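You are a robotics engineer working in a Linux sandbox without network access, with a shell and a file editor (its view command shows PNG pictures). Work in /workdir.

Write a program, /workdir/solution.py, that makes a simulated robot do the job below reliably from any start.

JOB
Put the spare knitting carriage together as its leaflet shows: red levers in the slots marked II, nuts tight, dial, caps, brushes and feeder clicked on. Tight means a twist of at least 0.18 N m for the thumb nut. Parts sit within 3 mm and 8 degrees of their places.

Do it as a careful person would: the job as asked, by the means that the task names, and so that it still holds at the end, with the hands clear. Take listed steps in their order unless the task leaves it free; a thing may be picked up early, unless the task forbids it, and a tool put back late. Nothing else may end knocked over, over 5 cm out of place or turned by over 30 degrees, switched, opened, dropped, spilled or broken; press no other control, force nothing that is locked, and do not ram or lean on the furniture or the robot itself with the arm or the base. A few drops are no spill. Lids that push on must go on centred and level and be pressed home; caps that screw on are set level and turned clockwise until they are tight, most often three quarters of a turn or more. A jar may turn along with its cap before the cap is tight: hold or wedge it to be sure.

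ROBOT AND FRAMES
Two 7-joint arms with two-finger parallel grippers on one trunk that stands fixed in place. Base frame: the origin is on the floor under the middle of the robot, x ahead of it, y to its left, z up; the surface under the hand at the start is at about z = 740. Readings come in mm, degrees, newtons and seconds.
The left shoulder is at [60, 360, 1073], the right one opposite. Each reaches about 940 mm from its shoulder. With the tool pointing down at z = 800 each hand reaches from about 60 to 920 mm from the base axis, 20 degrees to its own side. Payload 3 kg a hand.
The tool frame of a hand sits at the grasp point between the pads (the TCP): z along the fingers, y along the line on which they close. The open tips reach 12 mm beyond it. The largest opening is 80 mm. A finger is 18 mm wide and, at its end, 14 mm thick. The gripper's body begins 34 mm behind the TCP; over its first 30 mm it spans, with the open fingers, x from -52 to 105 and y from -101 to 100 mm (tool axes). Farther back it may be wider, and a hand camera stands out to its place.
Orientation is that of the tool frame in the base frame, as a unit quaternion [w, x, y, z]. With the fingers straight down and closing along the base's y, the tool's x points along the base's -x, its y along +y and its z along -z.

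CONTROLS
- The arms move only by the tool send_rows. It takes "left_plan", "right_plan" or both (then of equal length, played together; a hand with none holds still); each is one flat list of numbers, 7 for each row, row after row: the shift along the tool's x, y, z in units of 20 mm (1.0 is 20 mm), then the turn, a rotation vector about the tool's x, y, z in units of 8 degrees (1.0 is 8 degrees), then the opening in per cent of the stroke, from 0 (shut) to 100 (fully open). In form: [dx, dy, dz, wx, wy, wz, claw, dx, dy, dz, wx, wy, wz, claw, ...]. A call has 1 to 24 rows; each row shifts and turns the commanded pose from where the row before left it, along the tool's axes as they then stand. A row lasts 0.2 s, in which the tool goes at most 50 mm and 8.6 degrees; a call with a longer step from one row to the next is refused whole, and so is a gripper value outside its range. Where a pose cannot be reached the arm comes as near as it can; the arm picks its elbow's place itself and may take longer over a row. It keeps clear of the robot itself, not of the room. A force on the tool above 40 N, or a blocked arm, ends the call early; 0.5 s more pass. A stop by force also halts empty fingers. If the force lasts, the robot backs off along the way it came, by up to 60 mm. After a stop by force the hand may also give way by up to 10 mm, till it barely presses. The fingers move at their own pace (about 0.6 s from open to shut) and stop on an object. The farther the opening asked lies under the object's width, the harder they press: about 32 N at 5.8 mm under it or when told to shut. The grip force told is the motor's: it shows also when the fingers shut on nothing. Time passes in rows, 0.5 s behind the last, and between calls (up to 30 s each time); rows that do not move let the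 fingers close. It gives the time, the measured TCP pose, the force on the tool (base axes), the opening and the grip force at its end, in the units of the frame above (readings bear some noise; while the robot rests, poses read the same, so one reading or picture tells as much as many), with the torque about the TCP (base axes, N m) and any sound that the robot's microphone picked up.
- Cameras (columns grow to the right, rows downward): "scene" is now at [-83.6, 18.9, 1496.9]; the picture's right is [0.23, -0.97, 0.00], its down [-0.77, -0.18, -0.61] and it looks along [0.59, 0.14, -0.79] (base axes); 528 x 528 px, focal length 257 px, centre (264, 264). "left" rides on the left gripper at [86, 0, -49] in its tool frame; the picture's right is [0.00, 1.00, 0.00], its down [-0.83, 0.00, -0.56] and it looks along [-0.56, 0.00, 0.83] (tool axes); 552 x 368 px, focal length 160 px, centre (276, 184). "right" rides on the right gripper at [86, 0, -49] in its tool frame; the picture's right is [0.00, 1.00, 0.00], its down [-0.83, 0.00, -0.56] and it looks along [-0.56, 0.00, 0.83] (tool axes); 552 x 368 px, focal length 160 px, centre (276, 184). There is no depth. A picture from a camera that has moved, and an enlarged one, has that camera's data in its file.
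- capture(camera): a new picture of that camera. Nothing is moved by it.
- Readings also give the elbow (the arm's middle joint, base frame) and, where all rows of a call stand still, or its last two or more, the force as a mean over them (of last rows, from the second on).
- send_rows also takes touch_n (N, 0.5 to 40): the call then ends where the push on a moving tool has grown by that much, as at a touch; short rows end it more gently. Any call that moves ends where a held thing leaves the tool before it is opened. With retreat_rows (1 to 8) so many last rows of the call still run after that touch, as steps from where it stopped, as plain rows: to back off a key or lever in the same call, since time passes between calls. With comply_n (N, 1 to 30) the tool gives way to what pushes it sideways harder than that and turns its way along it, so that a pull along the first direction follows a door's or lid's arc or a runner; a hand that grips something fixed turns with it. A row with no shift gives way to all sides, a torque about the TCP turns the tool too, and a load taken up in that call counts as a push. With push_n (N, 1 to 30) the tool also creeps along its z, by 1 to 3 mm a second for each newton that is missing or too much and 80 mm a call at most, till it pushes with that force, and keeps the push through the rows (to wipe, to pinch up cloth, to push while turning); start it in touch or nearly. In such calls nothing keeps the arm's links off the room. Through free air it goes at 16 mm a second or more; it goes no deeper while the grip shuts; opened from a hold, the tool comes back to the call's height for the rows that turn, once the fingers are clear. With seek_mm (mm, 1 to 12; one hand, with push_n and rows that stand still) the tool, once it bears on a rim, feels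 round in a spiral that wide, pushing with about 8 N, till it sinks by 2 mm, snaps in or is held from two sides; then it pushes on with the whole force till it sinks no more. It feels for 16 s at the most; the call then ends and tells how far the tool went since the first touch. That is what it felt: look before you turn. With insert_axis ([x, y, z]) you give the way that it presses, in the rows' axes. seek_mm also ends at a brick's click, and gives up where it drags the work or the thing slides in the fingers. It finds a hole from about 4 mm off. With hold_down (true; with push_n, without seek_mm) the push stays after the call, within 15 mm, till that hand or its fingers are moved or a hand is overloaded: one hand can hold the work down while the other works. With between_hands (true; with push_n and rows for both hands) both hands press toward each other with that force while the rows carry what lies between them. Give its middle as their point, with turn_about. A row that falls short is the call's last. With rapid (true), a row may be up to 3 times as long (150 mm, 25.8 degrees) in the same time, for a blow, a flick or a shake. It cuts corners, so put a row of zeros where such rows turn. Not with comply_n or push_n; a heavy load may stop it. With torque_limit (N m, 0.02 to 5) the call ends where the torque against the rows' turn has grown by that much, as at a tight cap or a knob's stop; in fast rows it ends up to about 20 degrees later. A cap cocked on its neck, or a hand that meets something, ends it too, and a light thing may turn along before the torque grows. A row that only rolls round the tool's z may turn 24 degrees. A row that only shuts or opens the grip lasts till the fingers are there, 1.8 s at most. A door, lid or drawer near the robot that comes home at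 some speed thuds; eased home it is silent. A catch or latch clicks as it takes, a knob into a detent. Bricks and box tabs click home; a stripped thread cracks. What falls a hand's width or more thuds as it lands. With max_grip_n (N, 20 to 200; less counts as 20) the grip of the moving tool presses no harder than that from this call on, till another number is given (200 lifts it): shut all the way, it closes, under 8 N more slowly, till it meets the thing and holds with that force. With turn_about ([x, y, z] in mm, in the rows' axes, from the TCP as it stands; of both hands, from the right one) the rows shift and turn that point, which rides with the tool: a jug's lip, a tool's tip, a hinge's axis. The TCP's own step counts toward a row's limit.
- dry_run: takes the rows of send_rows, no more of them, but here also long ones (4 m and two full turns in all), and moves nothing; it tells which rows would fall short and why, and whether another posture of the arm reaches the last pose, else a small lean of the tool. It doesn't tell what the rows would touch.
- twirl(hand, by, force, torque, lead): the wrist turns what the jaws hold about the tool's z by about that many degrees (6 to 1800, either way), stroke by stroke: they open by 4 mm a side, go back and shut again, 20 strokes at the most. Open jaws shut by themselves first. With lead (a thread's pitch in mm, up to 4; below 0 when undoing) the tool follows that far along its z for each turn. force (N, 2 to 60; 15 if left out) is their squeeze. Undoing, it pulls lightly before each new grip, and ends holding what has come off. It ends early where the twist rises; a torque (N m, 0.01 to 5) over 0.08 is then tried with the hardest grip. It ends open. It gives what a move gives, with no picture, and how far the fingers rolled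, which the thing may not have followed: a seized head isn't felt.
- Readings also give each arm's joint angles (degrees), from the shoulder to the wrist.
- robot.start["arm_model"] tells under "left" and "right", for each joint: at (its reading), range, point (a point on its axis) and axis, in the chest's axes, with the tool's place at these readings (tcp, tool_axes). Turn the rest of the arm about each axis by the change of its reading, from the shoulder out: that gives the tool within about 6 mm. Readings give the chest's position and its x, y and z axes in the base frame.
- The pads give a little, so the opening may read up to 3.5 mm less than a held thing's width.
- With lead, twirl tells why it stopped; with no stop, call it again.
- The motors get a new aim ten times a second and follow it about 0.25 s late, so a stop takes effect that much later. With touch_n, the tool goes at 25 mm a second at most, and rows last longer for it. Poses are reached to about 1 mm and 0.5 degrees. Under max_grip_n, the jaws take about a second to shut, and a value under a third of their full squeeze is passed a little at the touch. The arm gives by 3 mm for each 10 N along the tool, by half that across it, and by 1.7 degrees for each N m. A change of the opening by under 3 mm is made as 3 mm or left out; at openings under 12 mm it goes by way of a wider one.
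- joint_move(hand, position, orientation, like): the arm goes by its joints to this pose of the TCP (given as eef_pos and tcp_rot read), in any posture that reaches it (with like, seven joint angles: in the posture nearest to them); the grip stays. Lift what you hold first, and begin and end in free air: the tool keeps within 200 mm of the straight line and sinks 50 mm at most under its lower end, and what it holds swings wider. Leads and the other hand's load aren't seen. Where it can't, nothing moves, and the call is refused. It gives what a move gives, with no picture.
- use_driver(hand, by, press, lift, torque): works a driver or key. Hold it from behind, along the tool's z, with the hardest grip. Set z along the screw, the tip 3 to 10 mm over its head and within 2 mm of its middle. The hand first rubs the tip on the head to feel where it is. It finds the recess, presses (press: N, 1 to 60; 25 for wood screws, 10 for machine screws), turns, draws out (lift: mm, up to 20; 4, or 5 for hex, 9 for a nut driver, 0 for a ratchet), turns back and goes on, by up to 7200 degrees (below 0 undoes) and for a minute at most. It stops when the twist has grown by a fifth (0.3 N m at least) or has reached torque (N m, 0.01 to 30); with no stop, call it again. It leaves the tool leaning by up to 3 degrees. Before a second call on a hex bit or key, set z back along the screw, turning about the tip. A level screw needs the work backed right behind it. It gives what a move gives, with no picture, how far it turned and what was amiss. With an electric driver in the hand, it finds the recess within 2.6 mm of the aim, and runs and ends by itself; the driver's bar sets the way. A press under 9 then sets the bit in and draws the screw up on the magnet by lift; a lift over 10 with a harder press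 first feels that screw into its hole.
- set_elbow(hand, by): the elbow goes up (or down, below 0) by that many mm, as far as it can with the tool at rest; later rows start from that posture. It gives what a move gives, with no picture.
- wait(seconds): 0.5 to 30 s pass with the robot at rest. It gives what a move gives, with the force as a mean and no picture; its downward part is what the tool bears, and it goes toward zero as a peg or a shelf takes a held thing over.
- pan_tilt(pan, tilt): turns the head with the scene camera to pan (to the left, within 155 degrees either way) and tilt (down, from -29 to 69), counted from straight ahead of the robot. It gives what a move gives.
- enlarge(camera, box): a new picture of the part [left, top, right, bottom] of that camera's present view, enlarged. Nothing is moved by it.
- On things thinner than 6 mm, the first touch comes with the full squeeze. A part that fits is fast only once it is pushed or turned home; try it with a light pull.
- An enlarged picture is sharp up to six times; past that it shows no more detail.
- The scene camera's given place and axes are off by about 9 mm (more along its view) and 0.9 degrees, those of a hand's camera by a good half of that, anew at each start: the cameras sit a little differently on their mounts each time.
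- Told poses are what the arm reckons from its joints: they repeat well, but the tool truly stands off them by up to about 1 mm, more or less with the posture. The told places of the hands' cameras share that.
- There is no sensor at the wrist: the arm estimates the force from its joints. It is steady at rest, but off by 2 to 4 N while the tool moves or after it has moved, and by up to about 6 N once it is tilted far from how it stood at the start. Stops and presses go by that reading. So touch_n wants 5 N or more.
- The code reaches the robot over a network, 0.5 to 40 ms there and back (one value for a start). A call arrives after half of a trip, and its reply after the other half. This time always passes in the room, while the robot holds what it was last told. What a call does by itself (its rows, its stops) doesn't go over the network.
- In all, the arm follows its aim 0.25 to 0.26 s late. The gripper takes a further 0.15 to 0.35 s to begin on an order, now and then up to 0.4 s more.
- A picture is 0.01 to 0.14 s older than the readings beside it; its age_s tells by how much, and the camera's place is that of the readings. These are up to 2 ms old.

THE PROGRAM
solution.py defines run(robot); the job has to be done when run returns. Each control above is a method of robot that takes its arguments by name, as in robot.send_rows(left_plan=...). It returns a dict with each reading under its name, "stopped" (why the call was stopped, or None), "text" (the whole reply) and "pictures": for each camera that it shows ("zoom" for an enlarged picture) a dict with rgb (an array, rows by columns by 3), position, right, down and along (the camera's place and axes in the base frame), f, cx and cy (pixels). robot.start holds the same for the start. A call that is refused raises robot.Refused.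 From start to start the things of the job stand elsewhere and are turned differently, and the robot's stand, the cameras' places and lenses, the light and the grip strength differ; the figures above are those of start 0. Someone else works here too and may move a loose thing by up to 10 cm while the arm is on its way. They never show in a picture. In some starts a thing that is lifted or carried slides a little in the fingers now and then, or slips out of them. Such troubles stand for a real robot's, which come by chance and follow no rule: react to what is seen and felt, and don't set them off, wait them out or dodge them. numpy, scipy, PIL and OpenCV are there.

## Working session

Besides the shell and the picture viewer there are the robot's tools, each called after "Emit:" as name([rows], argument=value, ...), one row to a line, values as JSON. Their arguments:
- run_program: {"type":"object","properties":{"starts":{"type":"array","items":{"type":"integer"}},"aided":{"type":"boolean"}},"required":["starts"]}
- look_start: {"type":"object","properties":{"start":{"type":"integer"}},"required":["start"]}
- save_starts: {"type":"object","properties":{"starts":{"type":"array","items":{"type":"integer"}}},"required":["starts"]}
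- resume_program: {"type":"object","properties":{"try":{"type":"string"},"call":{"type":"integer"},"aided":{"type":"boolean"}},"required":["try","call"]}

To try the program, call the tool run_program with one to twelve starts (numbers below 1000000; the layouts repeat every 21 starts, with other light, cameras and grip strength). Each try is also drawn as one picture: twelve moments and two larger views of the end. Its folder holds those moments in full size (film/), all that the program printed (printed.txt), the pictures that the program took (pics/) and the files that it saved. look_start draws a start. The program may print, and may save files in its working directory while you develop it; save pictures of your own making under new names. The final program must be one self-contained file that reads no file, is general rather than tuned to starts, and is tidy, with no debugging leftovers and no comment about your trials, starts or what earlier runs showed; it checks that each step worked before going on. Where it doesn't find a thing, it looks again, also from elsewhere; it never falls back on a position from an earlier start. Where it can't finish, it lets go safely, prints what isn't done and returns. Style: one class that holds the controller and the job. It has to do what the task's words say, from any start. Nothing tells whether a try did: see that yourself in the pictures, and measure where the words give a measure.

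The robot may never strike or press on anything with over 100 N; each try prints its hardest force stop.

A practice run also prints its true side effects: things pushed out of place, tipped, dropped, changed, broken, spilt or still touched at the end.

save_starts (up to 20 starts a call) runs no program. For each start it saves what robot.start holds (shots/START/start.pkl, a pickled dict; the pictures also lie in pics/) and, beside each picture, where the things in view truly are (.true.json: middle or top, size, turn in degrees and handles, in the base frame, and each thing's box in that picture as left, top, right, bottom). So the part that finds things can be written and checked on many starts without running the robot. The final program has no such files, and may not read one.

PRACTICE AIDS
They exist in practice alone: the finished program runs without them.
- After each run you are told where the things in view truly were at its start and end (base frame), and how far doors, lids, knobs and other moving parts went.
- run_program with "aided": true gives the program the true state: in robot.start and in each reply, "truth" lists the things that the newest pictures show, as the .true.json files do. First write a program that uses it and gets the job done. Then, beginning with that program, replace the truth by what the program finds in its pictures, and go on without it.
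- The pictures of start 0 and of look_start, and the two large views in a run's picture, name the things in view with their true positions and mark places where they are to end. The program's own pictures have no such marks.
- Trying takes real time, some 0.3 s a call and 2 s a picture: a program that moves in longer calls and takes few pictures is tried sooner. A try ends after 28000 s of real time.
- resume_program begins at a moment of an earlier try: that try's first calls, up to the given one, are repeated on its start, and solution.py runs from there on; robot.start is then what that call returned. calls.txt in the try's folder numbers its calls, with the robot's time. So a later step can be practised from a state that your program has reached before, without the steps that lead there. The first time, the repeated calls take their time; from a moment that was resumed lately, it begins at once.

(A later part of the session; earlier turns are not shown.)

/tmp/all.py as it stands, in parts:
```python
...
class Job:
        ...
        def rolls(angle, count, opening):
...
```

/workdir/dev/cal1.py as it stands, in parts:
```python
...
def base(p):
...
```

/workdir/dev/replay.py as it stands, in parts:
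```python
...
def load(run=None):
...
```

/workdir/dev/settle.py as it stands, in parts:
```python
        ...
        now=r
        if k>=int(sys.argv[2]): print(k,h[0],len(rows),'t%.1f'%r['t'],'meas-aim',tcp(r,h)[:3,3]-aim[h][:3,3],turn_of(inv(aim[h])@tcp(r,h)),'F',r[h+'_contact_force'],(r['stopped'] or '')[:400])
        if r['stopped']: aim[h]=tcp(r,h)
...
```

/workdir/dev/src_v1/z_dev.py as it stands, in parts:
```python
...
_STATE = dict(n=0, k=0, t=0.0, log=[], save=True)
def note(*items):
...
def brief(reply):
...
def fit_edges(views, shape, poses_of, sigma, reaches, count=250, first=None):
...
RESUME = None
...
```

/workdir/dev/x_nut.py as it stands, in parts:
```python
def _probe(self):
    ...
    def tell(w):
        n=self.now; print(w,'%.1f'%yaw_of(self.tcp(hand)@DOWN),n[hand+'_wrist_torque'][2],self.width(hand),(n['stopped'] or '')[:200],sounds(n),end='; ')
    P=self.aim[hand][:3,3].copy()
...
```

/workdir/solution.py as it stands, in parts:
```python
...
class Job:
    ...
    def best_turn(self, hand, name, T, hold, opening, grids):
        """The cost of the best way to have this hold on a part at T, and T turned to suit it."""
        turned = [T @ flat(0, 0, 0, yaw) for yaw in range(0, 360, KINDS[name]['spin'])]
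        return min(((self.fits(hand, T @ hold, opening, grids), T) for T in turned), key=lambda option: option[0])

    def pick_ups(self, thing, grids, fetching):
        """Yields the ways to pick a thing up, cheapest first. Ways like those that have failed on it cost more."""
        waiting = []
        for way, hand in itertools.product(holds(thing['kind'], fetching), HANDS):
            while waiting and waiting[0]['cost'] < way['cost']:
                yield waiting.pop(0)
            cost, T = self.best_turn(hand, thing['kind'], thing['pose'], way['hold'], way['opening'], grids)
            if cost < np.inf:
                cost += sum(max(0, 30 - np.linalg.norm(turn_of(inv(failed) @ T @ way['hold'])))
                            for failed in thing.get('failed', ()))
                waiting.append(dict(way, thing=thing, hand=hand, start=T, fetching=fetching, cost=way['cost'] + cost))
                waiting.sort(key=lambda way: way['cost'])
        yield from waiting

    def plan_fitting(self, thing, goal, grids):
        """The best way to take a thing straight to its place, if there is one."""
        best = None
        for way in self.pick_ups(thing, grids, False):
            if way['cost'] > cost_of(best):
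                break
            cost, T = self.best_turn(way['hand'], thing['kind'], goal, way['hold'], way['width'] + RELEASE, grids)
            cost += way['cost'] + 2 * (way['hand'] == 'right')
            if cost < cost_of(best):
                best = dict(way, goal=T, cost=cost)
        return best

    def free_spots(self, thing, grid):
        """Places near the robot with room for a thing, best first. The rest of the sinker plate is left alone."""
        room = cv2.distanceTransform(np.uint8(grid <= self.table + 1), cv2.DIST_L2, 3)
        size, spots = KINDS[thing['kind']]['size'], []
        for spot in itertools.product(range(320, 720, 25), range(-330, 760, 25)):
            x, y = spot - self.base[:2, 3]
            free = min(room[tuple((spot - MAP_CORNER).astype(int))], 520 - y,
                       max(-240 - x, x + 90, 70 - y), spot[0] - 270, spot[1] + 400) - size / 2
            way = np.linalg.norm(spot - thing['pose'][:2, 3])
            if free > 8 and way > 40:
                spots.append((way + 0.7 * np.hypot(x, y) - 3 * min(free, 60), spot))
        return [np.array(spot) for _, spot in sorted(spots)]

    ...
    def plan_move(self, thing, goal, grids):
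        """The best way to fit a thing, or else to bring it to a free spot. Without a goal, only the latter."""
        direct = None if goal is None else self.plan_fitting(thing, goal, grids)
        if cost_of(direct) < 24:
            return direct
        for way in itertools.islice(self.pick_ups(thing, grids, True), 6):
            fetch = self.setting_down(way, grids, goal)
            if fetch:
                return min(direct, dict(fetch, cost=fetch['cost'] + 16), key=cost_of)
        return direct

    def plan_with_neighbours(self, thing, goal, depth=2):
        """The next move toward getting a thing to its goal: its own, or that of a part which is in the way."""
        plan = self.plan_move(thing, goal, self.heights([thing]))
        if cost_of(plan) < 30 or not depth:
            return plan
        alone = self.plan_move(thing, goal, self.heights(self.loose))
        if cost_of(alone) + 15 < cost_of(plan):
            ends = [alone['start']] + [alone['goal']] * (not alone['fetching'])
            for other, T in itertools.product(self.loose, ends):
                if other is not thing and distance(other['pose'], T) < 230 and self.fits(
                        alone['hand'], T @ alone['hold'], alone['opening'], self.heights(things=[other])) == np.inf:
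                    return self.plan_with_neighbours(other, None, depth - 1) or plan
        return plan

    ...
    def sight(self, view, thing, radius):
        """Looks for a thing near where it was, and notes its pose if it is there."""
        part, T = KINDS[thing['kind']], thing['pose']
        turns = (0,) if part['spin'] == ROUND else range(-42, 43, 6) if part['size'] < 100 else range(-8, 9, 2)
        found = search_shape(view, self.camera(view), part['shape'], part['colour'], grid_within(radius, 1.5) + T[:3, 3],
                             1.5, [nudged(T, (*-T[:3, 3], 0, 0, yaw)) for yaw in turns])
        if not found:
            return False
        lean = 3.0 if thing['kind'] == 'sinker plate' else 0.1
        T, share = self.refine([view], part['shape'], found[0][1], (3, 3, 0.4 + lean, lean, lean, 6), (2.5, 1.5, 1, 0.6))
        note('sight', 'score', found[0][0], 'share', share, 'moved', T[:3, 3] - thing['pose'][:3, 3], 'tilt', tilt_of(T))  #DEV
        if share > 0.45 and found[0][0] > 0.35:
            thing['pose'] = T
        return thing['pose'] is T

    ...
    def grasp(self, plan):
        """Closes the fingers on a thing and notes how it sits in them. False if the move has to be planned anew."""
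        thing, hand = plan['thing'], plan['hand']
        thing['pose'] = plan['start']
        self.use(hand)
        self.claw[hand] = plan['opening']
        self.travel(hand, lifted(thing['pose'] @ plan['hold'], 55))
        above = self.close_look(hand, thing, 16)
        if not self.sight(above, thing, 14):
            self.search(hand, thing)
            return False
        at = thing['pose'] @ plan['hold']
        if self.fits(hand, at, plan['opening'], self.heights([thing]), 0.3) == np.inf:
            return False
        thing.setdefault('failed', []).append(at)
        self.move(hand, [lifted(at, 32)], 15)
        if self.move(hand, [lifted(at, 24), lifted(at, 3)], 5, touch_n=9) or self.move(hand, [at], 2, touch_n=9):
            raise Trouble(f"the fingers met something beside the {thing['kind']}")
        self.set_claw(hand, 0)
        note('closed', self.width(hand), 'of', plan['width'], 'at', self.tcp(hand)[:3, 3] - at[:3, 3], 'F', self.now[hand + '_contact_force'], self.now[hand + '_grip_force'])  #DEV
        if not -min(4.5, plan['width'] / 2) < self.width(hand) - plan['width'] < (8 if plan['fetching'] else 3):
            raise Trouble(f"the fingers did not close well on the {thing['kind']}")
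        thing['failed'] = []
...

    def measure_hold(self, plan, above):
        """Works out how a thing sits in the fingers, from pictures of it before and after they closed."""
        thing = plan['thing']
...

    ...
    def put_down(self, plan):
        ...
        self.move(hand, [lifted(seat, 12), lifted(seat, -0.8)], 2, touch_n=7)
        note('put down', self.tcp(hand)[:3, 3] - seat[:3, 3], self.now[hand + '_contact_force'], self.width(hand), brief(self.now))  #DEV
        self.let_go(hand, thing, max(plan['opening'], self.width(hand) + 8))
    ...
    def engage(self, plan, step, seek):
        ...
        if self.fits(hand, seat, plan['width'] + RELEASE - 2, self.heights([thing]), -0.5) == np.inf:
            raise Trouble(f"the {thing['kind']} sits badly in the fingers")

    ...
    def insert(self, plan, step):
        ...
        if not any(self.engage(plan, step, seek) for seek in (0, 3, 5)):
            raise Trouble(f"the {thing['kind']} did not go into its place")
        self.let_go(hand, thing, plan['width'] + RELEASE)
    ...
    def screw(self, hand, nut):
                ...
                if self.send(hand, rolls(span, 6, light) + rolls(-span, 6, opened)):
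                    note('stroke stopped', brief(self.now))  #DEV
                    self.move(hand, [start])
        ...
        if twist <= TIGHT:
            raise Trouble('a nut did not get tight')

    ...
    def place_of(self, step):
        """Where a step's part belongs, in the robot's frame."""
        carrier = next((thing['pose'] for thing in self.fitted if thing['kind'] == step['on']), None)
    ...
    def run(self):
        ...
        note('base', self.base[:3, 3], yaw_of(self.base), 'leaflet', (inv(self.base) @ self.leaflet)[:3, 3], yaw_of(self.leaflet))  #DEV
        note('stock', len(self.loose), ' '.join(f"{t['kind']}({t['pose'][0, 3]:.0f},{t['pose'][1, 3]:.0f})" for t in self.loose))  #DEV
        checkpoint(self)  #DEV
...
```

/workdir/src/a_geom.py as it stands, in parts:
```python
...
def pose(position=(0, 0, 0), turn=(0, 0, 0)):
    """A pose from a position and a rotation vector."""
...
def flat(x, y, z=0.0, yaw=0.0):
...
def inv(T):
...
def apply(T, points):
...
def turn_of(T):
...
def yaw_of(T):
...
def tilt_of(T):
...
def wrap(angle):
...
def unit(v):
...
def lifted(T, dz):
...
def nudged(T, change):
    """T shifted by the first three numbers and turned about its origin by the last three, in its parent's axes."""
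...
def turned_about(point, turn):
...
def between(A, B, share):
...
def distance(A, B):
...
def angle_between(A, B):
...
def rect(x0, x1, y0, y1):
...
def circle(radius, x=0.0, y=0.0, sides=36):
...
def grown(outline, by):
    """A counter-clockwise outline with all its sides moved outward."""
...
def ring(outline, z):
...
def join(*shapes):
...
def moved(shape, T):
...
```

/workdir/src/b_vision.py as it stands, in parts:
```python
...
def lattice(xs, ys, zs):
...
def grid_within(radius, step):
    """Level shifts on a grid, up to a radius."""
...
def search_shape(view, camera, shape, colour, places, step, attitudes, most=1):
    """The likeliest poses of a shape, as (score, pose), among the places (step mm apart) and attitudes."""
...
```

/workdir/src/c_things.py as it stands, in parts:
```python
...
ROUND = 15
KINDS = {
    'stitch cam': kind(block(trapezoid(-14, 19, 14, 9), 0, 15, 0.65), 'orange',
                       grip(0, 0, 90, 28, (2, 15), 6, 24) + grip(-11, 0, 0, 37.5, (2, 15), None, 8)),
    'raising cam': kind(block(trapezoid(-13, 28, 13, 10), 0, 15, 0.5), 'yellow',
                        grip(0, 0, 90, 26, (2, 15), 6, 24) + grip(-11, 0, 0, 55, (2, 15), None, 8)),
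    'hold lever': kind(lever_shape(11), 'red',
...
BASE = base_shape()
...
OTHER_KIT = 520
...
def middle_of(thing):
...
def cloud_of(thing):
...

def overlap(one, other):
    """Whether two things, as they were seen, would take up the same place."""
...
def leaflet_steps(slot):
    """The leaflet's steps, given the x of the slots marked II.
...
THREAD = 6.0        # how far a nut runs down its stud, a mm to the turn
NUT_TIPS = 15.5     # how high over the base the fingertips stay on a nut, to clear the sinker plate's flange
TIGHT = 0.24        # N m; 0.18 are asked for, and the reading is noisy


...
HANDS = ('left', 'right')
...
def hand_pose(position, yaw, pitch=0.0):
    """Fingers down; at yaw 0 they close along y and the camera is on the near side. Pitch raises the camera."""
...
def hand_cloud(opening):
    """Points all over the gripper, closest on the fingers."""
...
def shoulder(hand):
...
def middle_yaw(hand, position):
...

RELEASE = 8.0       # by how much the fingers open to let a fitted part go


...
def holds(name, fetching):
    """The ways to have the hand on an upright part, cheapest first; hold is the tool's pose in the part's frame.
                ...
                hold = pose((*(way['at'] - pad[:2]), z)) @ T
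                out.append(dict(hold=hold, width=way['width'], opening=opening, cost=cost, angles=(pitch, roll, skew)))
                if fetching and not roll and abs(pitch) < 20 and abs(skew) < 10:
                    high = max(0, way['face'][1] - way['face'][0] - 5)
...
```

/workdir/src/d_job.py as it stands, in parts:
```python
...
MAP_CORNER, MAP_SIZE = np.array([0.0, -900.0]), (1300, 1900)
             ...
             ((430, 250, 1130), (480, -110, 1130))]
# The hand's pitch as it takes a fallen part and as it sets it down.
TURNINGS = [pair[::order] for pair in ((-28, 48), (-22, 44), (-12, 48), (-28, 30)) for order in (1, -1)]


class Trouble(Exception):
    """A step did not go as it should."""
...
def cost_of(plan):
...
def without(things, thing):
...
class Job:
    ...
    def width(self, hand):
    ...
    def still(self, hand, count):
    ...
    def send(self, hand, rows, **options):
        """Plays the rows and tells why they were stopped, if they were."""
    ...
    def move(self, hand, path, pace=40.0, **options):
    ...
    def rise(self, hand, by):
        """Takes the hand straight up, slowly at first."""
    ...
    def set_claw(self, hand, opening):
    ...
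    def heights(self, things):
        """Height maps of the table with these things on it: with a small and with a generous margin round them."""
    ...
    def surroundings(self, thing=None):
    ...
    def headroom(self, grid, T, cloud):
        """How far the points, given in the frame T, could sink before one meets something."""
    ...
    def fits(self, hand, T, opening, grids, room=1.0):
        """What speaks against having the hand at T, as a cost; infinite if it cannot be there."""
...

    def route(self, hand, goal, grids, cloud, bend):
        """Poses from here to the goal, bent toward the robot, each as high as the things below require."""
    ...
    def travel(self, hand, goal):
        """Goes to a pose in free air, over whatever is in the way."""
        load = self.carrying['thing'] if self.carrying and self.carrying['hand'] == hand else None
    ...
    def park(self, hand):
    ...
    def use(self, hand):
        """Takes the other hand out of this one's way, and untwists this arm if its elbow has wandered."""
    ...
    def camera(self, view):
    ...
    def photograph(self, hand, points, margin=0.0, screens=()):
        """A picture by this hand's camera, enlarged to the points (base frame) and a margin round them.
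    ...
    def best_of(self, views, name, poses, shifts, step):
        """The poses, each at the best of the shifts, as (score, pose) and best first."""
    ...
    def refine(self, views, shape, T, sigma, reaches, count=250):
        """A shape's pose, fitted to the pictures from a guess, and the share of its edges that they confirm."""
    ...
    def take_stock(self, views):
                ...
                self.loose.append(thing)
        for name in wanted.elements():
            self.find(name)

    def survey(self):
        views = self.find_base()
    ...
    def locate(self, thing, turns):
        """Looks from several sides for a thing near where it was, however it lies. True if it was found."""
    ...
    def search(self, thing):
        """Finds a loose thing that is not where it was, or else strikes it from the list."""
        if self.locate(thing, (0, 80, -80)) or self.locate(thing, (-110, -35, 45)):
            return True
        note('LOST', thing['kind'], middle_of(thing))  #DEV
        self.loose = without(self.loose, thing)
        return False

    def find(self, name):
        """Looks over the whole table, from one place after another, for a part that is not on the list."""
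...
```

```bash
cd /workdir && cat src/z_dev.py dev/build.py dev/plan1.py dev/plan2.py dev/lays.py dev/replay.py dev/lib.py
```

```text
# ================================================================ development only
import pickle, time, traceback
_STATE = dict(n=0, k=0, t=0.0, log=[], save=True)


def note(*items):
    def text(v):
        if isinstance(v, (float, np.floating)):
            return f'{v:.2f}'
        if isinstance(v, (np.ndarray, list, tuple)):
            return '[' + ' '.join(text(u) for u in v) + ']'
        return str(v)
    line = ' '.join([f"{_STATE['n']:3d} {_STATE['t']:4.0f}s"] + [text(v) for v in items])
    if _STATE['save']:
        with open('notes.txt', 'a') as f:
            f.write(line + '\n')
    if not _STATE['save'] or str(items[0]).split()[0] in ('DROPPED', 'TROUBLE', 'ALL', 'EXCEPTION', 'REFUSED'):
        print(line[:60] + line[60:][-200:], flush=True)


def sounds(reply):
    return ' | '.join(l for l in reply['text'].split('\n') if not l.startswith(('t:', 'left_', 'right_', 'chest', 'head', 'stopped', 'left joints', 'right joints')))[:300]


def brief(reply):
    text = reply['stopped'] or ''
    return ('touch' if 'as much as was asked' in text else text[text.find(':') + 1:][:70]) + ' ' + sounds(reply)


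class Recorder:
    def __init__(self, robot):
        self._robot, self.start, self.Refused = robot, robot.start, robot.Refused
        self._file = open('log.pkl', 'wb') if _STATE['save'] else None
        self._dump(('start', {}, robot.start))

    def _dump(self, item):
        if self._file:
            name, args, reply = item
            if isinstance(reply, dict):
                reply = dict(reply, pictures={c: dict(p, rgb=cv2.imencode('.png', np.asarray(p['rgb'], np.uint8))[1]) for c, p in reply.get('pictures', {}).items()})
            pickle.dump((name, args, reply), self._file)
            self._file.flush()

    def __getattr__(self, name):
        def call(**args):
            _STATE['n'] += 1
            try:
                reply = getattr(self._robot, name)(**args)
            except self.Refused as e:
                self._dump((name, args, str(e)))
                note('REFUSED', name, e)
                raise
            _STATE['t'] = reply.get('t', _STATE['t'])
            self._dump((name, args, reply))
            return reply
        return call


_fit_edges, _make_view = fit_edges, make_view


def make_view(*args, **kw):
    return dict(_make_view(*args, **kw), n=_STATE['n'])


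def fit_edges(views, shape, poses_of, sigma, reaches, count=250, first=None):
    x, shares = _fit_edges(views, shape, poses_of, sigma, reaches, count, first)
    for view, T, share in zip(views, poses_of(x), shares):
        if 'overlay' not in view:
            view['overlay'] = np.clip(view['rgb'], 0, 255).astype(np.uint8)[..., ::-1].copy()
        im = view['overlay'] if view['rgb'].shape[0] > 400 else view['overlay'].copy()
        m = match_edges(view, shape, T, 0.6, count)
        for uv, found, s, scale in zip(m['uv'], m['found'], m['strength'], m['scale']):
            good = s > 0.012 and np.linalg.norm(uv - found) / scale < 2.2 * np.hypot(0.12, 0.4 / scale)
            cv2.circle(im, tuple(((uv - 0.5) * 8).astype(int).tolist()), 7, (0, 255, 0) if good else (255, 0, 255), -1, cv2.LINE_AA, 3)
        cv2.imwrite(f"{_STATE.get('dir', '.')}/f{view['n']:03d}.jpg", im, [cv2.IMWRITE_JPEG_QUALITY, 88])
    return x, shares


def checkpoint(job):
    if _STATE['save']:
        state = {k: v for k, v in vars(job).items() if k != 'robot'}
        state['now'] = {k: v for k, v in job.now.items() if k not in ('pictures', 'arm_model')}
        state['lens'] = {h: dict(v, rgb=np.zeros(v['rgb'].shape[:2] + (0,))) for h, v in job.lens.items()}
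        pickle.dump(state, open(f"state{_STATE['n']:03d}.pkl", 'wb'))


RESUME = None


def run(robot):
    t0 = time.time()
    if RESUME:
        job = Job.__new__(Job)
        vars(job).update(pickle.loads(bytes.fromhex(RESUME[1])), robot=Recorder(robot))
        _STATE['n'] = RESUME[0]
    else:
        job = Job(Recorder(robot))
    try:
        (job.assemble if RESUME else job.run)()
    except (Exception, SystemExit):
        note('EXCEPTION', traceback.format_exc()[-700:])
    note('END real', time.time() - t0, 'cpu', time.process_time())
    return job
import glob, sys, re
final = len(sys.argv) > 1 and sys.argv[1] == 'final'
src = ''.join(open(f).read() for f in sorted(glob.glob('/workdir/src/[a-y]_*.py')))
if final:
    src = ''.join(l for l in src.splitlines(True) if not l.rstrip().endswith('#DEV'))
    src = re.sub(r'\n\n\n(?=[ ])', '\n\n', src)
else:
    src += open('/workdir/src/z_dev.py').read()
    for extra in sys.argv[2:]:
        if extra.endswith('.pkl'): src += f"\nRESUME = ({int(re.findall(r'state(\d+)', extra)[0])}, '{open(extra, 'rb').read().hex()}')\n"
        else: src += '\n\n' + open(extra).read()
compile(src, 'solution.py', 'exec')
open('/workdir/solution.py', 'w').write(src)
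print(len(src.splitlines()), 'lines')
from lib import *
LAY=pickle.load(open('/workdir/dev/lays.pkl','rb'))
def job(n):
    j=Job.__new__(Job); j.table=740.; j.base,j.leaflet,things=LAY[n]; j.loose=[dict(t) for t in things]; j.fitted=[]; return j
if __name__=='__main__':
  for n in range(20):
    j=job(n); msg=[]; G=j.heights(things=[])
    for t in j.loose:
        a=next(j.pick_ups(t,G,True),None)
        if not a or a['cost']>14:
            p=t['pose'][:2,3]; r=min(np.linalg.norm(p-shoulder(h)[:2]) for h in HANDS)
            msg.append(f"{t['kind']}@{p.round()} r{r:.0f} leaf{apply(inv(j.leaflet),t['pose'][:3,3])[:2].round()} "+(f"{a['cost']:.0f} {np.array(a['angles'])} spare {spare_reach(a['hand'],a['start']@a['hold']):.0f}" if a else 'NONE'))
    if msg: print(n,'\n   '.join(msg))
from plan1 import *
def sim(n):
    j=job(n); msg=[]; t0=time.time()
    def carry_out(plan,step=None):
        t=plan['thing']
        if plan['fetching'] or plan['cost']>12: msg.append(f"{len(j.fitted)}:{'F' if plan['fetching'] else 'D'} {t['kind']} {plan['hand'][0]}{plan['cost']:.0f}"+(str(tuple(map(int,plan['angles']))).replace(' ','') if any(plan['angles']) else ''))
        t['pose']=plan['goal']; return not plan['fetching']
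    j.carry_out=carry_out; j.park=lambda h:0
    try: j.assemble()
    except Trouble as e: msg.append('FAIL '+str(e))
    return f"{n} ({time.time()-t0:.0f}s) "+', '.join(msg)
import lib; lib.checkpoint=lambda j:0; lib.note=lambda *a:0
if __name__=='__main__':
    from multiprocessing import Pool
    for r in Pool(2).imap(sim,[int(a) for a in sys.argv[1:]] or range(20)): print(r,flush=True)
"""Builds dev/lays.pkl: layouts with the truth where it is told, else corrected estimates."""
from lib import *
NAMES={'raising cam':'raising cam','stitch cam':'stitch cam','loose hold lever':'hold lever','loose slip lever':'slip lever','dial ring':'ring','counter tripper':'tripper','numbered dial':'dial','thumb nut':'nut','handle cap':'cap','carriage cover':'cover','sinker plate':'sinker plate','loose carriage handle':'handle','brush wheel':'brush','yarn feeder':'feeder'}
out={}
for n in range(20):
    B,L,things=pickle.load(open(f'/tmp/lay{n}.pkl','rb')); L=pickle.load(open('/tmp/leaf.pkl','rb'))[n]
    mids=[apply(T,KINDS[k]['middle'])[:2] for k,T in things]; pairs={}
    for t in truth(n):
        d,i=min((np.linalg.norm(m-t['centre'][:2]),i) for i,((k,T),m) in enumerate(zip(things,mids)) if k==NAMES[t['name']])
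        if d<45: pairs[i]=np.array(t['centre'][:2])-mids[i]
        else: print(n,'no match',t['name'],t['centre'],d)
    P=np.array([mids[i] for i in pairs]); D=np.array(list(pairs.values()))
    def corr(p):
        w=np.exp(-np.linalg.norm(P-p,axis=1)/80); return w@D/w.sum()
    res=[]
    for i,(k,T) in enumerate(things):
        res.append(dict(kind=k,pose=flat(*(T[:2,3]+pairs.get(i,corr(mids[i]))),740,yaw_of(T))))
    for i,a in enumerate(res):
        for b in res[:i]:
            if overlap(a,b): print(n,'overlap',a['kind'],b['kind'],a['pose'][:2,3])
    c=corr(B[:2,3]); out[n]=(flat(*(B[:2,3]+c),762,0),flat(*(L[:2,3]+c),740,yaw_of(L)),res)
    print(n,out[n][0][:2,3].round(),(out[n][1][:2,3]-out[n][0][:2,3]).round(),round(yaw_of(L),1),' '.join(f"{t['kind']}:{r:.0f}" for t in res for r in [min(np.linalg.norm(t['pose'][:2,3]-shoulder(h)[:2]) for h in HANDS)] if r>790))
pickle.dump(out,open('lays.pkl','wb'))
"""python3 dev/replay.py RUN [own]: plays a run's recorded replies to the present sources (or the run's own solution)."""
import sys, pickle, glob, os, numpy as np, cv2
np.set_printoptions(precision=2, suppress=True, linewidth=170)
def records(run):
    out=[]
    with open(f'{run}/log.pkl','rb') as f:
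        while True:
            try: out.append(pickle.load(f))
            except Exception: return out
def full(reply):
    return dict(reply,pictures={c:dict(p,rgb=cv2.imdecode(p['rgb'],1)) for c,p in reply.get('pictures',{}).items()})
class Fake:
    class Refused(Exception): pass
    def __init__(s,run,upto=10**9): s.r=records(run)[:upto+1]; s.k=0; s.start=full(s.r[0][2])
    def __getattr__(s,name):
        def call(**a):
            s.k+=1
            if s.k>=len(s.r): raise SystemExit('end of record')
            n,_,rep=s.r[s.k]
            if n!=name: raise SystemExit(f'diverged at {s.k}: {name} vs recorded {n}')
            if isinstance(rep,str): raise s.Refused(rep)
            return full(rep)
        return call
def load(run=None):
    G={}
    if run: exec(compile(open(f'{run}/solution.py').read(),f'{run}/solution.py','exec'),G)
    else:
        src=''.join(open(f).read() for f in sorted(glob.glob('/workdir/src/[a-z]_*.py'))); open('/tmp/allz.py','w').write(src); exec(compile(src,'/tmp/allz.py','exec'),G)
    os.makedirs('/tmp/rp',exist_ok=True); G['_STATE'].update(save=False,dir='/tmp/rp'); return G
if __name__=='__main__':
    run=sys.argv[1]; G=load(run if 'own' in sys.argv else None); G['run'](Fake(run))
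import sys, json, glob, time, types, pickle
import numpy as np, cv2
np.set_printoptions(precision=2, suppress=True, linewidth=170)
_src=''.join(open(_f).read() for _f in sorted(glob.glob('/workdir/src/[a-y]_*.py'))); open('/tmp/all.py','w').write(_src)
exec(compile(_src,'/tmp/all.py','exec'))
def note(*a): print(*a)
def pic(fn):
    j=json.load(open(fn+'.json')); j['rgb']=cv2.imread(fn+'.png')[...,::-1].copy(); return j
def truth(n):
    out=[]
    for f in glob.glob(f'/workdir/shots/{n}/pics/*.true.json'):
        for t in json.load(open(f))['things']:
            if not any(o['name']==t['name'] and np.linalg.norm(np.subtract(o['centre'],t['centre']))<3 for o in out): out.append(t)
    return out
def draw(im,view,shape,T,col=None,count=200,z=1):
    s=edge_samples(view,shape,T,count)
    for (u,v),sh in zip(s['uv'],s['shown']):
        if sh: cv2.circle(im,(int((u*z-.5)*8),int((v*z-.5)*8)),5,col or (0,255,0),-1,cv2.LINE_AA,3)
    return im
def img(view,z=1): return cv2.resize(np.clip(view['rgb'],0,255).astype(np.uint8),None,fx=z,fy=z)
def label(im,t,p=(3,12),col=(255,0,255)): cv2.putText(im,t,(int(p[0]),int(p[1])),0,.42,col,1,cv2.LINE_AA); return im
def sheet(ims,cols,fn='/tmp/m.png',scale=1):
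    h=max(i.shape[0] for i in ims); w=max(i.shape[1] for i in ims); M=np.zeros((h*((len(ims)+cols-1)//cols),w*cols,3),np.uint8)
    for k,i in enumerate(ims): M[k//cols*h:k//cols*h+i.shape[0],k%cols*w:k%cols*w+i.shape[1]]=i
    if scale!=1: M=cv2.resize(M,None,fx=scale,fy=scale,interpolation=cv2.INTER_AREA)
    cv2.imwrite(fn,M[...,::-1])
```

```bash
cd /workdir && ls runs | tr '\n' ' '; grep -h "twist " runs/*/notes.txt | cut -c1-260 | tail -30; grep -h "stroke" runs/*/notes.txt | tail -12
```

```text
002_start1 003_start0 004_start0 005_start0 006_start0 007_start0 008_start0 008_start1 008_start16 009_start10 009_start2 009_start3 009_start4 009_start5 009_start6 009_start7 009_start8 009_start9 010_start11 010_start12 010_start13 010_start14 010_start15 010_start17 010_start18 010_start19 011_start0 012_start0 013_start0 014_start0 015_start0 016_start0 017_start0 018_start0 019_start0 020_start0 021_start0 021_start1 021_start10 021_start16 021_start2 022_start2 454  873s twist 0.36 idle 0.00 [-0.05 0.08 0.05 0.09 0.14 0.22 0.03 0.15 0.34 0.34 0.33 0.24 0.40 0.03 -0.12 0.10] F [2.60 0.40 -0.60] 37.00 
514 1015s twist 0.31 idle -0.01 [0.09 0.08 -0.04 0.00 0.00 0.20 0.32 0.19 0.14 0.17 0.20 0.12 0.01 0.25 0.16 0.31] F [3.30 0.20 2.30] 37.00 
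412  760s stroke 119.00 from 45.87
471  897s stroke 114.00 from 68.61
```

```bash
cd /workdir && grep -H "slide" runs/*/notes.txt | awk '{for(i=1;i<=NF;i++) if($i=="most" && $(i+1)>0.8) print}' | cut -c1-200; grep -h "slide" runs/*/notes.txt | wc -l; grep -H "DROPPED" runs/*/notes.txt
```

```text
runs/021_start0/notes.txt: 43   99s slide [0.47 -0.14 -0.51] [-0.11 0.77 -0.15] most 1.08 share 0.89 width 27.00
runs/021_start0/notes.txt: 76  154s slide [-0.15 -0.08 1.56] [0.34 -0.46 0.43] most 1.89 share 0.80 width 25.10
runs/021_start0/notes.txt:107  202s slide [0.73 0.10 -0.35] [0.57 -0.81 0.29] most 1.06 share 0.99 width 10.20
runs/021_start0/notes.txt:124  234s slide [1.16 0.07 -0.73] [-0.20 -1.21 0.05] most 1.70 share 0.99 width 13.30
runs/021_start0/notes.txt:129  240s slide [0.88 0.01 -0.49] [0.01 -1.13 -0.15] most 1.33 share 0.96 width 13.30
runs/021_start0/notes.txt:145  269s slide [-0.63 -0.09 -0.19] [0.54 8.64 -0.03] most 6.89 share 0.77 width 13.30
runs/021_start0/notes.txt:150  275s slide [1.09 -0.08 -1.42] [0.34 7.51 0.36] most 7.81 share 0.86 width 13.30
runs/021_start0/notes.txt:157  299s slide [1.60 -0.08 -1.98] [-0.26 6.52 0.54] most 7.70 share 0.84 width 13.30
runs/021_start10/notes.txt: 76  156s slide [0.10 0.08 -0.14] [0.40 2.88 -0.86] most 1.93 share 0.68 width 25.10
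runs/021_start16/notes.txt: 80  170s slide [0.97 0.25 -0.65] [-0.38 1.15 -1.43] most 2.11 share 0.55 width 25.10
runs/021_start16/notes.txt: 85  177s slide [-0.71 -0.41 0.29] [-0.64 0.53 0.99] most 1.27 share 0.58 width 25.10
runs/021_start2/notes.txt:104  211s slide [0.17 -0.04 -0.23] [-0.14 -1.04 0.24] most 0.81 share 0.63 width 25.20
runs/021_start2/notes.txt:158  311s slide [0.63 -0.06 1.16] [-1.07 5.83 -3.24] most 4.39 share 0.85 width 11.00
runs/021_start2/notes.txt:163  317s slide [0.82 -0.12 2.70] [1.36 -7.13 1.40] most 4.77 share 1.00 width 11.00
runs/021_start2/notes.txt:202  395s slide [0.73 0.07 -0.54] [0.07 -0.57 -0.30] most 1.08 share 0.99 width 13.20
runs/021_start2/notes.txt:298  561s slide [-0.69 -0.15 0.04] [0.11 -0.25 -0.53] most 0.99 share 0.98 width 42.50
runs/021_start2/notes.txt:391  726s slide [0.53 0.02 -0.58] [0.06 0.83 0.25] most 1.61 share 0.76 width 7.20
runs/021_start2/notes.txt:533 1051s slide [-0.37 -0.13 -0.58] [-1.14 6.87 0.32] most 2.49 share 0.98 width 19.00
runs/021_start2/notes.txt:561 1098s slide [-2.45 0.01 1.05] [-0.06 1.97 0.13] most 2.81 share 0.87 width 15.10
runs/021_start2/notes.txt:577 1122s slide [-0.50 -0.00 0.50] [0.28 -2.19 -0.21] most 1.59 share 0.83 width 14.90
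runs/021_start2/notes.txt:583 1132s slide [-0.91 -0.08 0.01] [-0.01 1.15 -0.03] most 0.93 share 0.80 width 15.10
50
runs/021_start0/notes.txt:194  379s DROPPED [647.20 351.50 840.60]
runs/021_start2/notes.txt: 93  195s DROPPED [602.30 21.10 798.20]
runs/021_start2/notes.txt:178  342s DROPPED [651.90 -20.70 827.20]
runs/021_start2/notes.txt:549 1077s DROPPED [699.20 -56.20 801.10]
```

```bash
cd /workdir && cat > src/e_job.py <<'EOF'

    # ------------------------------------------------------------ planning

    def best_turn(self, hand, T, way, opening, grids):
        """The cost of the best way to have this hold on a part at T, and T turned to suit it."""
        turned = [T @ flat(0, 0, 0, yaw) for yaw in range(0, 360, way['spin'])]
        return min(((self.fits(hand, T @ way['hold'], opening, grids), T) for T in turned), key=lambda pair: pair[0])

    def pick_ups(self, thing, grids, fetching):
        """Yields the ways to pick a thing up, cheapest first."""
        ways, waiting = holds(thing['kind'], fetching), []
        if fetching and tilt_of(thing['pose']) > 25:
            ways = sorted(ways + turning_holds(thing['kind'], thing['pose']), key=cost_of)
        for way, hand in itertools.product(ways, HANDS):
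            while waiting and waiting[0]['cost'] < way['cost']:
                yield waiting.pop(0)
            cost, T = self.best_turn(hand, thing['pose'], way, way['opening'], grids)
            if cost < np.inf:
                waiting.append(dict(way, thing=thing, hand=hand, start=T, fetching=fetching, cost=way['cost'] + cost))
                waiting.sort(key=cost_of)
        yield from waiting

    def plan_fitting(self, thing, goal, grids):
        """The best way to take a thing straight to its place, if there is one."""
        best = None
        for way in self.pick_ups(thing, grids, False):
            if way['cost'] > cost_of(best):
                break
            cost, T = self.best_turn(way['hand'], goal, way, way['width'] + RELEASE, grids)
            cost += way['cost'] + 2 * (way['hand'] == 'right')
            if cost < cost_of(best):
                best = dict(way, goal=T, cost=cost)
        return best

    def free_spots(self, thing, grid):
        """Places near the robot with room for a thing, best first. The rest of the sinker plate is left alone."""
        room = cv2.distanceTransform(np.uint8(grid <= self.table + 1), cv2.DIST_L2, 3)
        size, spots = KINDS[thing['kind']]['size'], []
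        for spot in itertools.product(range(320, 720, 25), range(-330, 760, 25)):
            x, y = spot - self.base[:2, 3]
            free = min(room[tuple((spot - MAP_CORNER).astype(int))], OTHER_KIT - y,
                       max(-240 - x, x + 90, 70 - y), spot[0] - 270, spot[1] + 400) - size / 2
            way = np.linalg.norm(spot - middle_of(thing)[:2])
            if free > 8 and way > 40:
                spots.append((way + 0.7 * np.hypot(x, y) - 3 * min(free, 60), spot))
        return [np.array(spot) for _, spot in sorted(spots)]

    def settings_down(self, way, grids, goal=None):
        """Yields the way with free spots to end at, from which the thing can be fitted if it has a goal."""
        thing, yaw = way['thing'], yaw_of(way['start'] @ inv(way['rest']))
        for spot in self.free_spots(thing, grids[1])[:30]:
            for turn in (0, 35, -35, 80, -80, 130, -130, 180):
                T = flat(0, 0, self.table, yaw + turn) @ way['rest']
                T[:2, 3] += spot - apply(T, KINDS[thing['kind']]['middle'])[:2]
                if self.fits(way['hand'], T @ way['hold'], way['opening'], grids, 0.5) < 3 + 4 * (tilt_of(T) > 1) and (
                        goal is None or tilt_of(T) > 1
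                        or cost_of(self.plan_fitting(dict(thing, pose=T), goal, grids)) < 25):
                    yield dict(way, goal=T, fetching=True)
                    break

    def plan_move(self, thing, goal, grids):
        """The best way to fit a thing, or else to bring it to a free spot. Without a goal, only the latter."""
        direct = None if goal is None else self.plan_fitting(thing, goal, grids)
        if cost_of(direct) < 24:
            return direct
        ways = list(itertools.islice(self.pick_ups(thing, grids, True), 8))
        for way, aim in [(way, goal) for way in ways[:4]] + [(way, None) for way in ways if not direct]:
            for fetch in self.settings_down(way, grids, aim):
                return min(direct, dict(fetch, cost=fetch['cost'] + 16), key=cost_of)
        return direct

    def plan_with_neighbours(self, thing, goal, depth=2):
        """The next move toward getting a thing to its goal: its own, or that of a part which is in the way."""
        plan = self.plan_move(thing, goal, self.surroundings(thing))
        if cost_of(plan) < 30 or not depth:
            return plan
        alone = self.plan_move(thing, goal, self.heights(self.fitted))
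        if cost_of(alone) + 15 < cost_of(plan):
            ends = [alone['start']] + [alone['goal']] * (not alone['fetching'])
            for other, T in itertools.product(without(self.loose, thing), ends):
                if distance(other['pose'], T) < 230 and self.fits(
                        alone['hand'], T @ alone['hold'], alone['opening'], self.heights([other])) == np.inf:
                    return self.plan_with_neighbours(other, None, depth - 1) or plan
        return plan

    def place_of(self, step):
        """Where a step's part belongs, in the robot's frame."""
        carrier = next((thing['pose'] for thing in self.fitted if thing['kind'] == step['on']), None)
        if carrier is None:
            carrier = next((self.place_of(other) for other in self.steps if other['kind'] == step['on']), self.base)
        return carrier @ step['place']

    def mark_the_rear(self):
        """Notes which parts are in the way or would be hard to get at once the carriage has grown."""
        built = [dict(kind=step['kind'], pose=self.place_of(step)) for step in self.steps]
        for thing in self.loose:
            if distance(thing['pose'], self.base) < 260:
                turn = max(k for k, step in enumerate(self.steps) if step['kind'] == thing['kind'])
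                now, later = (cost_of(next(self.pick_ups(thing, self.heights(things), True), None))
                              for things in ([], built[:turn]))
                thing['in the way'] = later > now + 12

    # ------------------------------------------------------------ picking up

    def sight(self, view, thing):
        """Looks for a thing near where it was, and notes its pose if it is there."""
        part, T, middle = KINDS[thing['kind']], thing['pose'], middle_of(thing)
        level = tilt_of(T) < 0.5 and thing['kind'] != 'sinker plate'
        turns = range(-42, 43, 6) if part['size'] < 100 else range(-8, 9, 2)
        if part['spin'] == ROUND and tilt_of(T) < 10:
            turns = (0,)
        for score, T in search_shape(view, self.camera(view), part['shape'], part['colour'],
                                     grid_within(14, 1.5) + middle, 1.5,
                                     [flat(0, 0, 0, yaw) @ pose(-middle) @ T for yaw in turns]):
            lean = 0.1 if level else 3.0
            T, share = self.refine([view], part['shape'], T, (3, 3, 0.4 + lean * (part['size'] > 100), lean, lean, 6),
                                   (2.5, 1.5, 1, 0.6))
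            note('sight', 'score', score, 'share', share, 'moved', T[:3, 3] - thing['pose'][:3, 3], 'tilt', tilt_of(T))  #DEV
            if share > 0.45 and score > 0.35:
                thing['pose'] = T
                return True
        return False

    def grasp(self, plan):
        """Closes the fingers on a thing and notes how it sits in them. False if the move has to be planned anew."""
        thing, hand, opening = plan['thing'], plan['hand'], plan['opening']
        thing['pose'] = plan['start']
        self.use(hand)
        self.claw[hand] = opening
        with self.trying(hand, thing['pose'] @ plan['hold']):
            self.travel(hand, lifted(thing['pose'] @ plan['hold'], 55))
            above = self.photograph(hand, cloud_of(thing), 16, without(self.loose + self.fitted, thing))
            doubted = thing.pop('unsighted', False)
            if not self.sight(above, thing) and not doubted:
                thing['astray'] = thing['unsighted'] = True
                return False
            at, grids = thing['pose'] @ plan['hold'], self.surroundings(thing)
            at = lifted(at, np.clip(0.8 - self.headroom(grids[0], at, hand_cloud(round(opening))), 0, 2))
            if self.fits(hand, at, opening, grids, 0.3) == np.inf:
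                return False
            self.move(hand, [lifted(at, 36)], 15)
            stopped = (self.move(hand, [lifted(at, 28), lifted(at, 3)], 5, touch_n=9)
                       or self.move(hand, [at], 2, touch_n=9))
            if not stopped:
                self.set_claw(hand, 0)
                note('closed', self.width(hand), 'of', plan['width'], 'at', self.tcp(hand)[:3, 3] - at[:3, 3], 'F', self.now[hand + '_contact_force'], self.now[hand + '_grip_force'])  #DEV
            excess = self.width(hand) - plan['width']
            if stopped or not -min(4.5, plan['width'] / 2) < excess < (8 if plan['fetching'] else 3):
                note('bad grasp', stopped and brief(self.now), self.tcp(hand)[:3, 3] - at[:3, 3])  #DEV
                self.set_claw(hand, opening)
                self.rise(hand, 50)
                thing['astray'] = True
                raise Trouble(f"the fingers did not close well on the {thing['kind']}")
        thing['held'] = inv(self.tcp(hand)) @ thing['pose']
        self.carrying = plan
        if not plan['fetching']:
            self.measure_hold(plan, above)
        return True

    def measure_hold(self, plan, above):
        """Works out how a thing sits in the fingers, from pictures of it before and after they closed."""
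        thing = plan['thing']
        view = self.photograph(plan['hand'], cloud_of(thing), 5)
        tcp, before = view['tcp'], thing['pose']
        expected = inv(tcp) @ before
        expected = pose((0, -(expected @ plan['hold'])[1, 3], 0)) @ expected

        def held(x):
            return inv(tcp) @ pose(x[:3]) @ tcp @ slid(expected, x[3:])

        def poses_of(x):
            return [inv(self.camera(above)) @ pose(x[:3]) @ before, inv(self.camera(view)) @ tcp @ held(x)]

        x, shares = fit_edges([above, view], KINDS[thing['kind']]['shape'], poses_of,
                              (1, 1, 1, 0.5, 0.5, 0.2, 1, 1, 3), (2, 1.2, 0.8, 0.6))
        thing['held'] = held(x)
        thing['looked'] = self.in_hand(view, thing['kind'], thing['held'])[1]
        note('held', shares, 'vs plan', (thing['held'] @ plan['hold'])[:3, 3], turn_of(thing['held'] @ plan['hold']))  #DEV

    def in_hand(self, view, name, held):
        """How well one picture shows a held part near this pose in the tool's frame, and the pose that suits best."""
        eye = inv(self.camera(view)) @ view['tcp']
        x, shares = fit_edges([view], KINDS[name]['shape'], lambda x: [eye @ slid(held, x)],
                              (0.7, 0.3, 1, 1, 2.5, 1.5), (1.2, 0.8, 0.6, 0.5))
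        return shares[0] + self.score([view], name, view['tcp'] @ slid(held, x), step=1)[0], slid(held, x)

    def check_hold(self, hand, thing):
        """Looks whether the thing has slid in the fingers, and notes how it sits in them now."""
        name, before = thing['kind'], thing['looked']
        thing['pose'] = self.tcp(hand) @ thing['held']
        view = self.photograph(hand, cloud_of(thing), 9)
        shifts = lattice(np.arange(-4, 4.1), [0], np.arange(-5, 11)) @ view['tcp'][:3, :3].T
        turns = np.arange(-12, 13, 3) * min(1, 90 / KINDS[name]['size'])
        starts = self.best_of([view], name, [view['tcp'] @ slid(before, (0, 0, 0, 0, turn, 0)) for turn in turns],
                              shifts, 1)
        options = [self.in_hand(view, name, T) for T in [before] + [inv(view['tcp']) @ T for _, T in starts[:3]]]
        points = KINDS[name]['cloud']
        ways = [np.linalg.norm(apply(T, points) - apply(before, points), axis=1).max() for _, T in options]
        best = int(np.argmax([score - 0.03 * min(way, 4) for (score, _), way in zip(options, ways)]))
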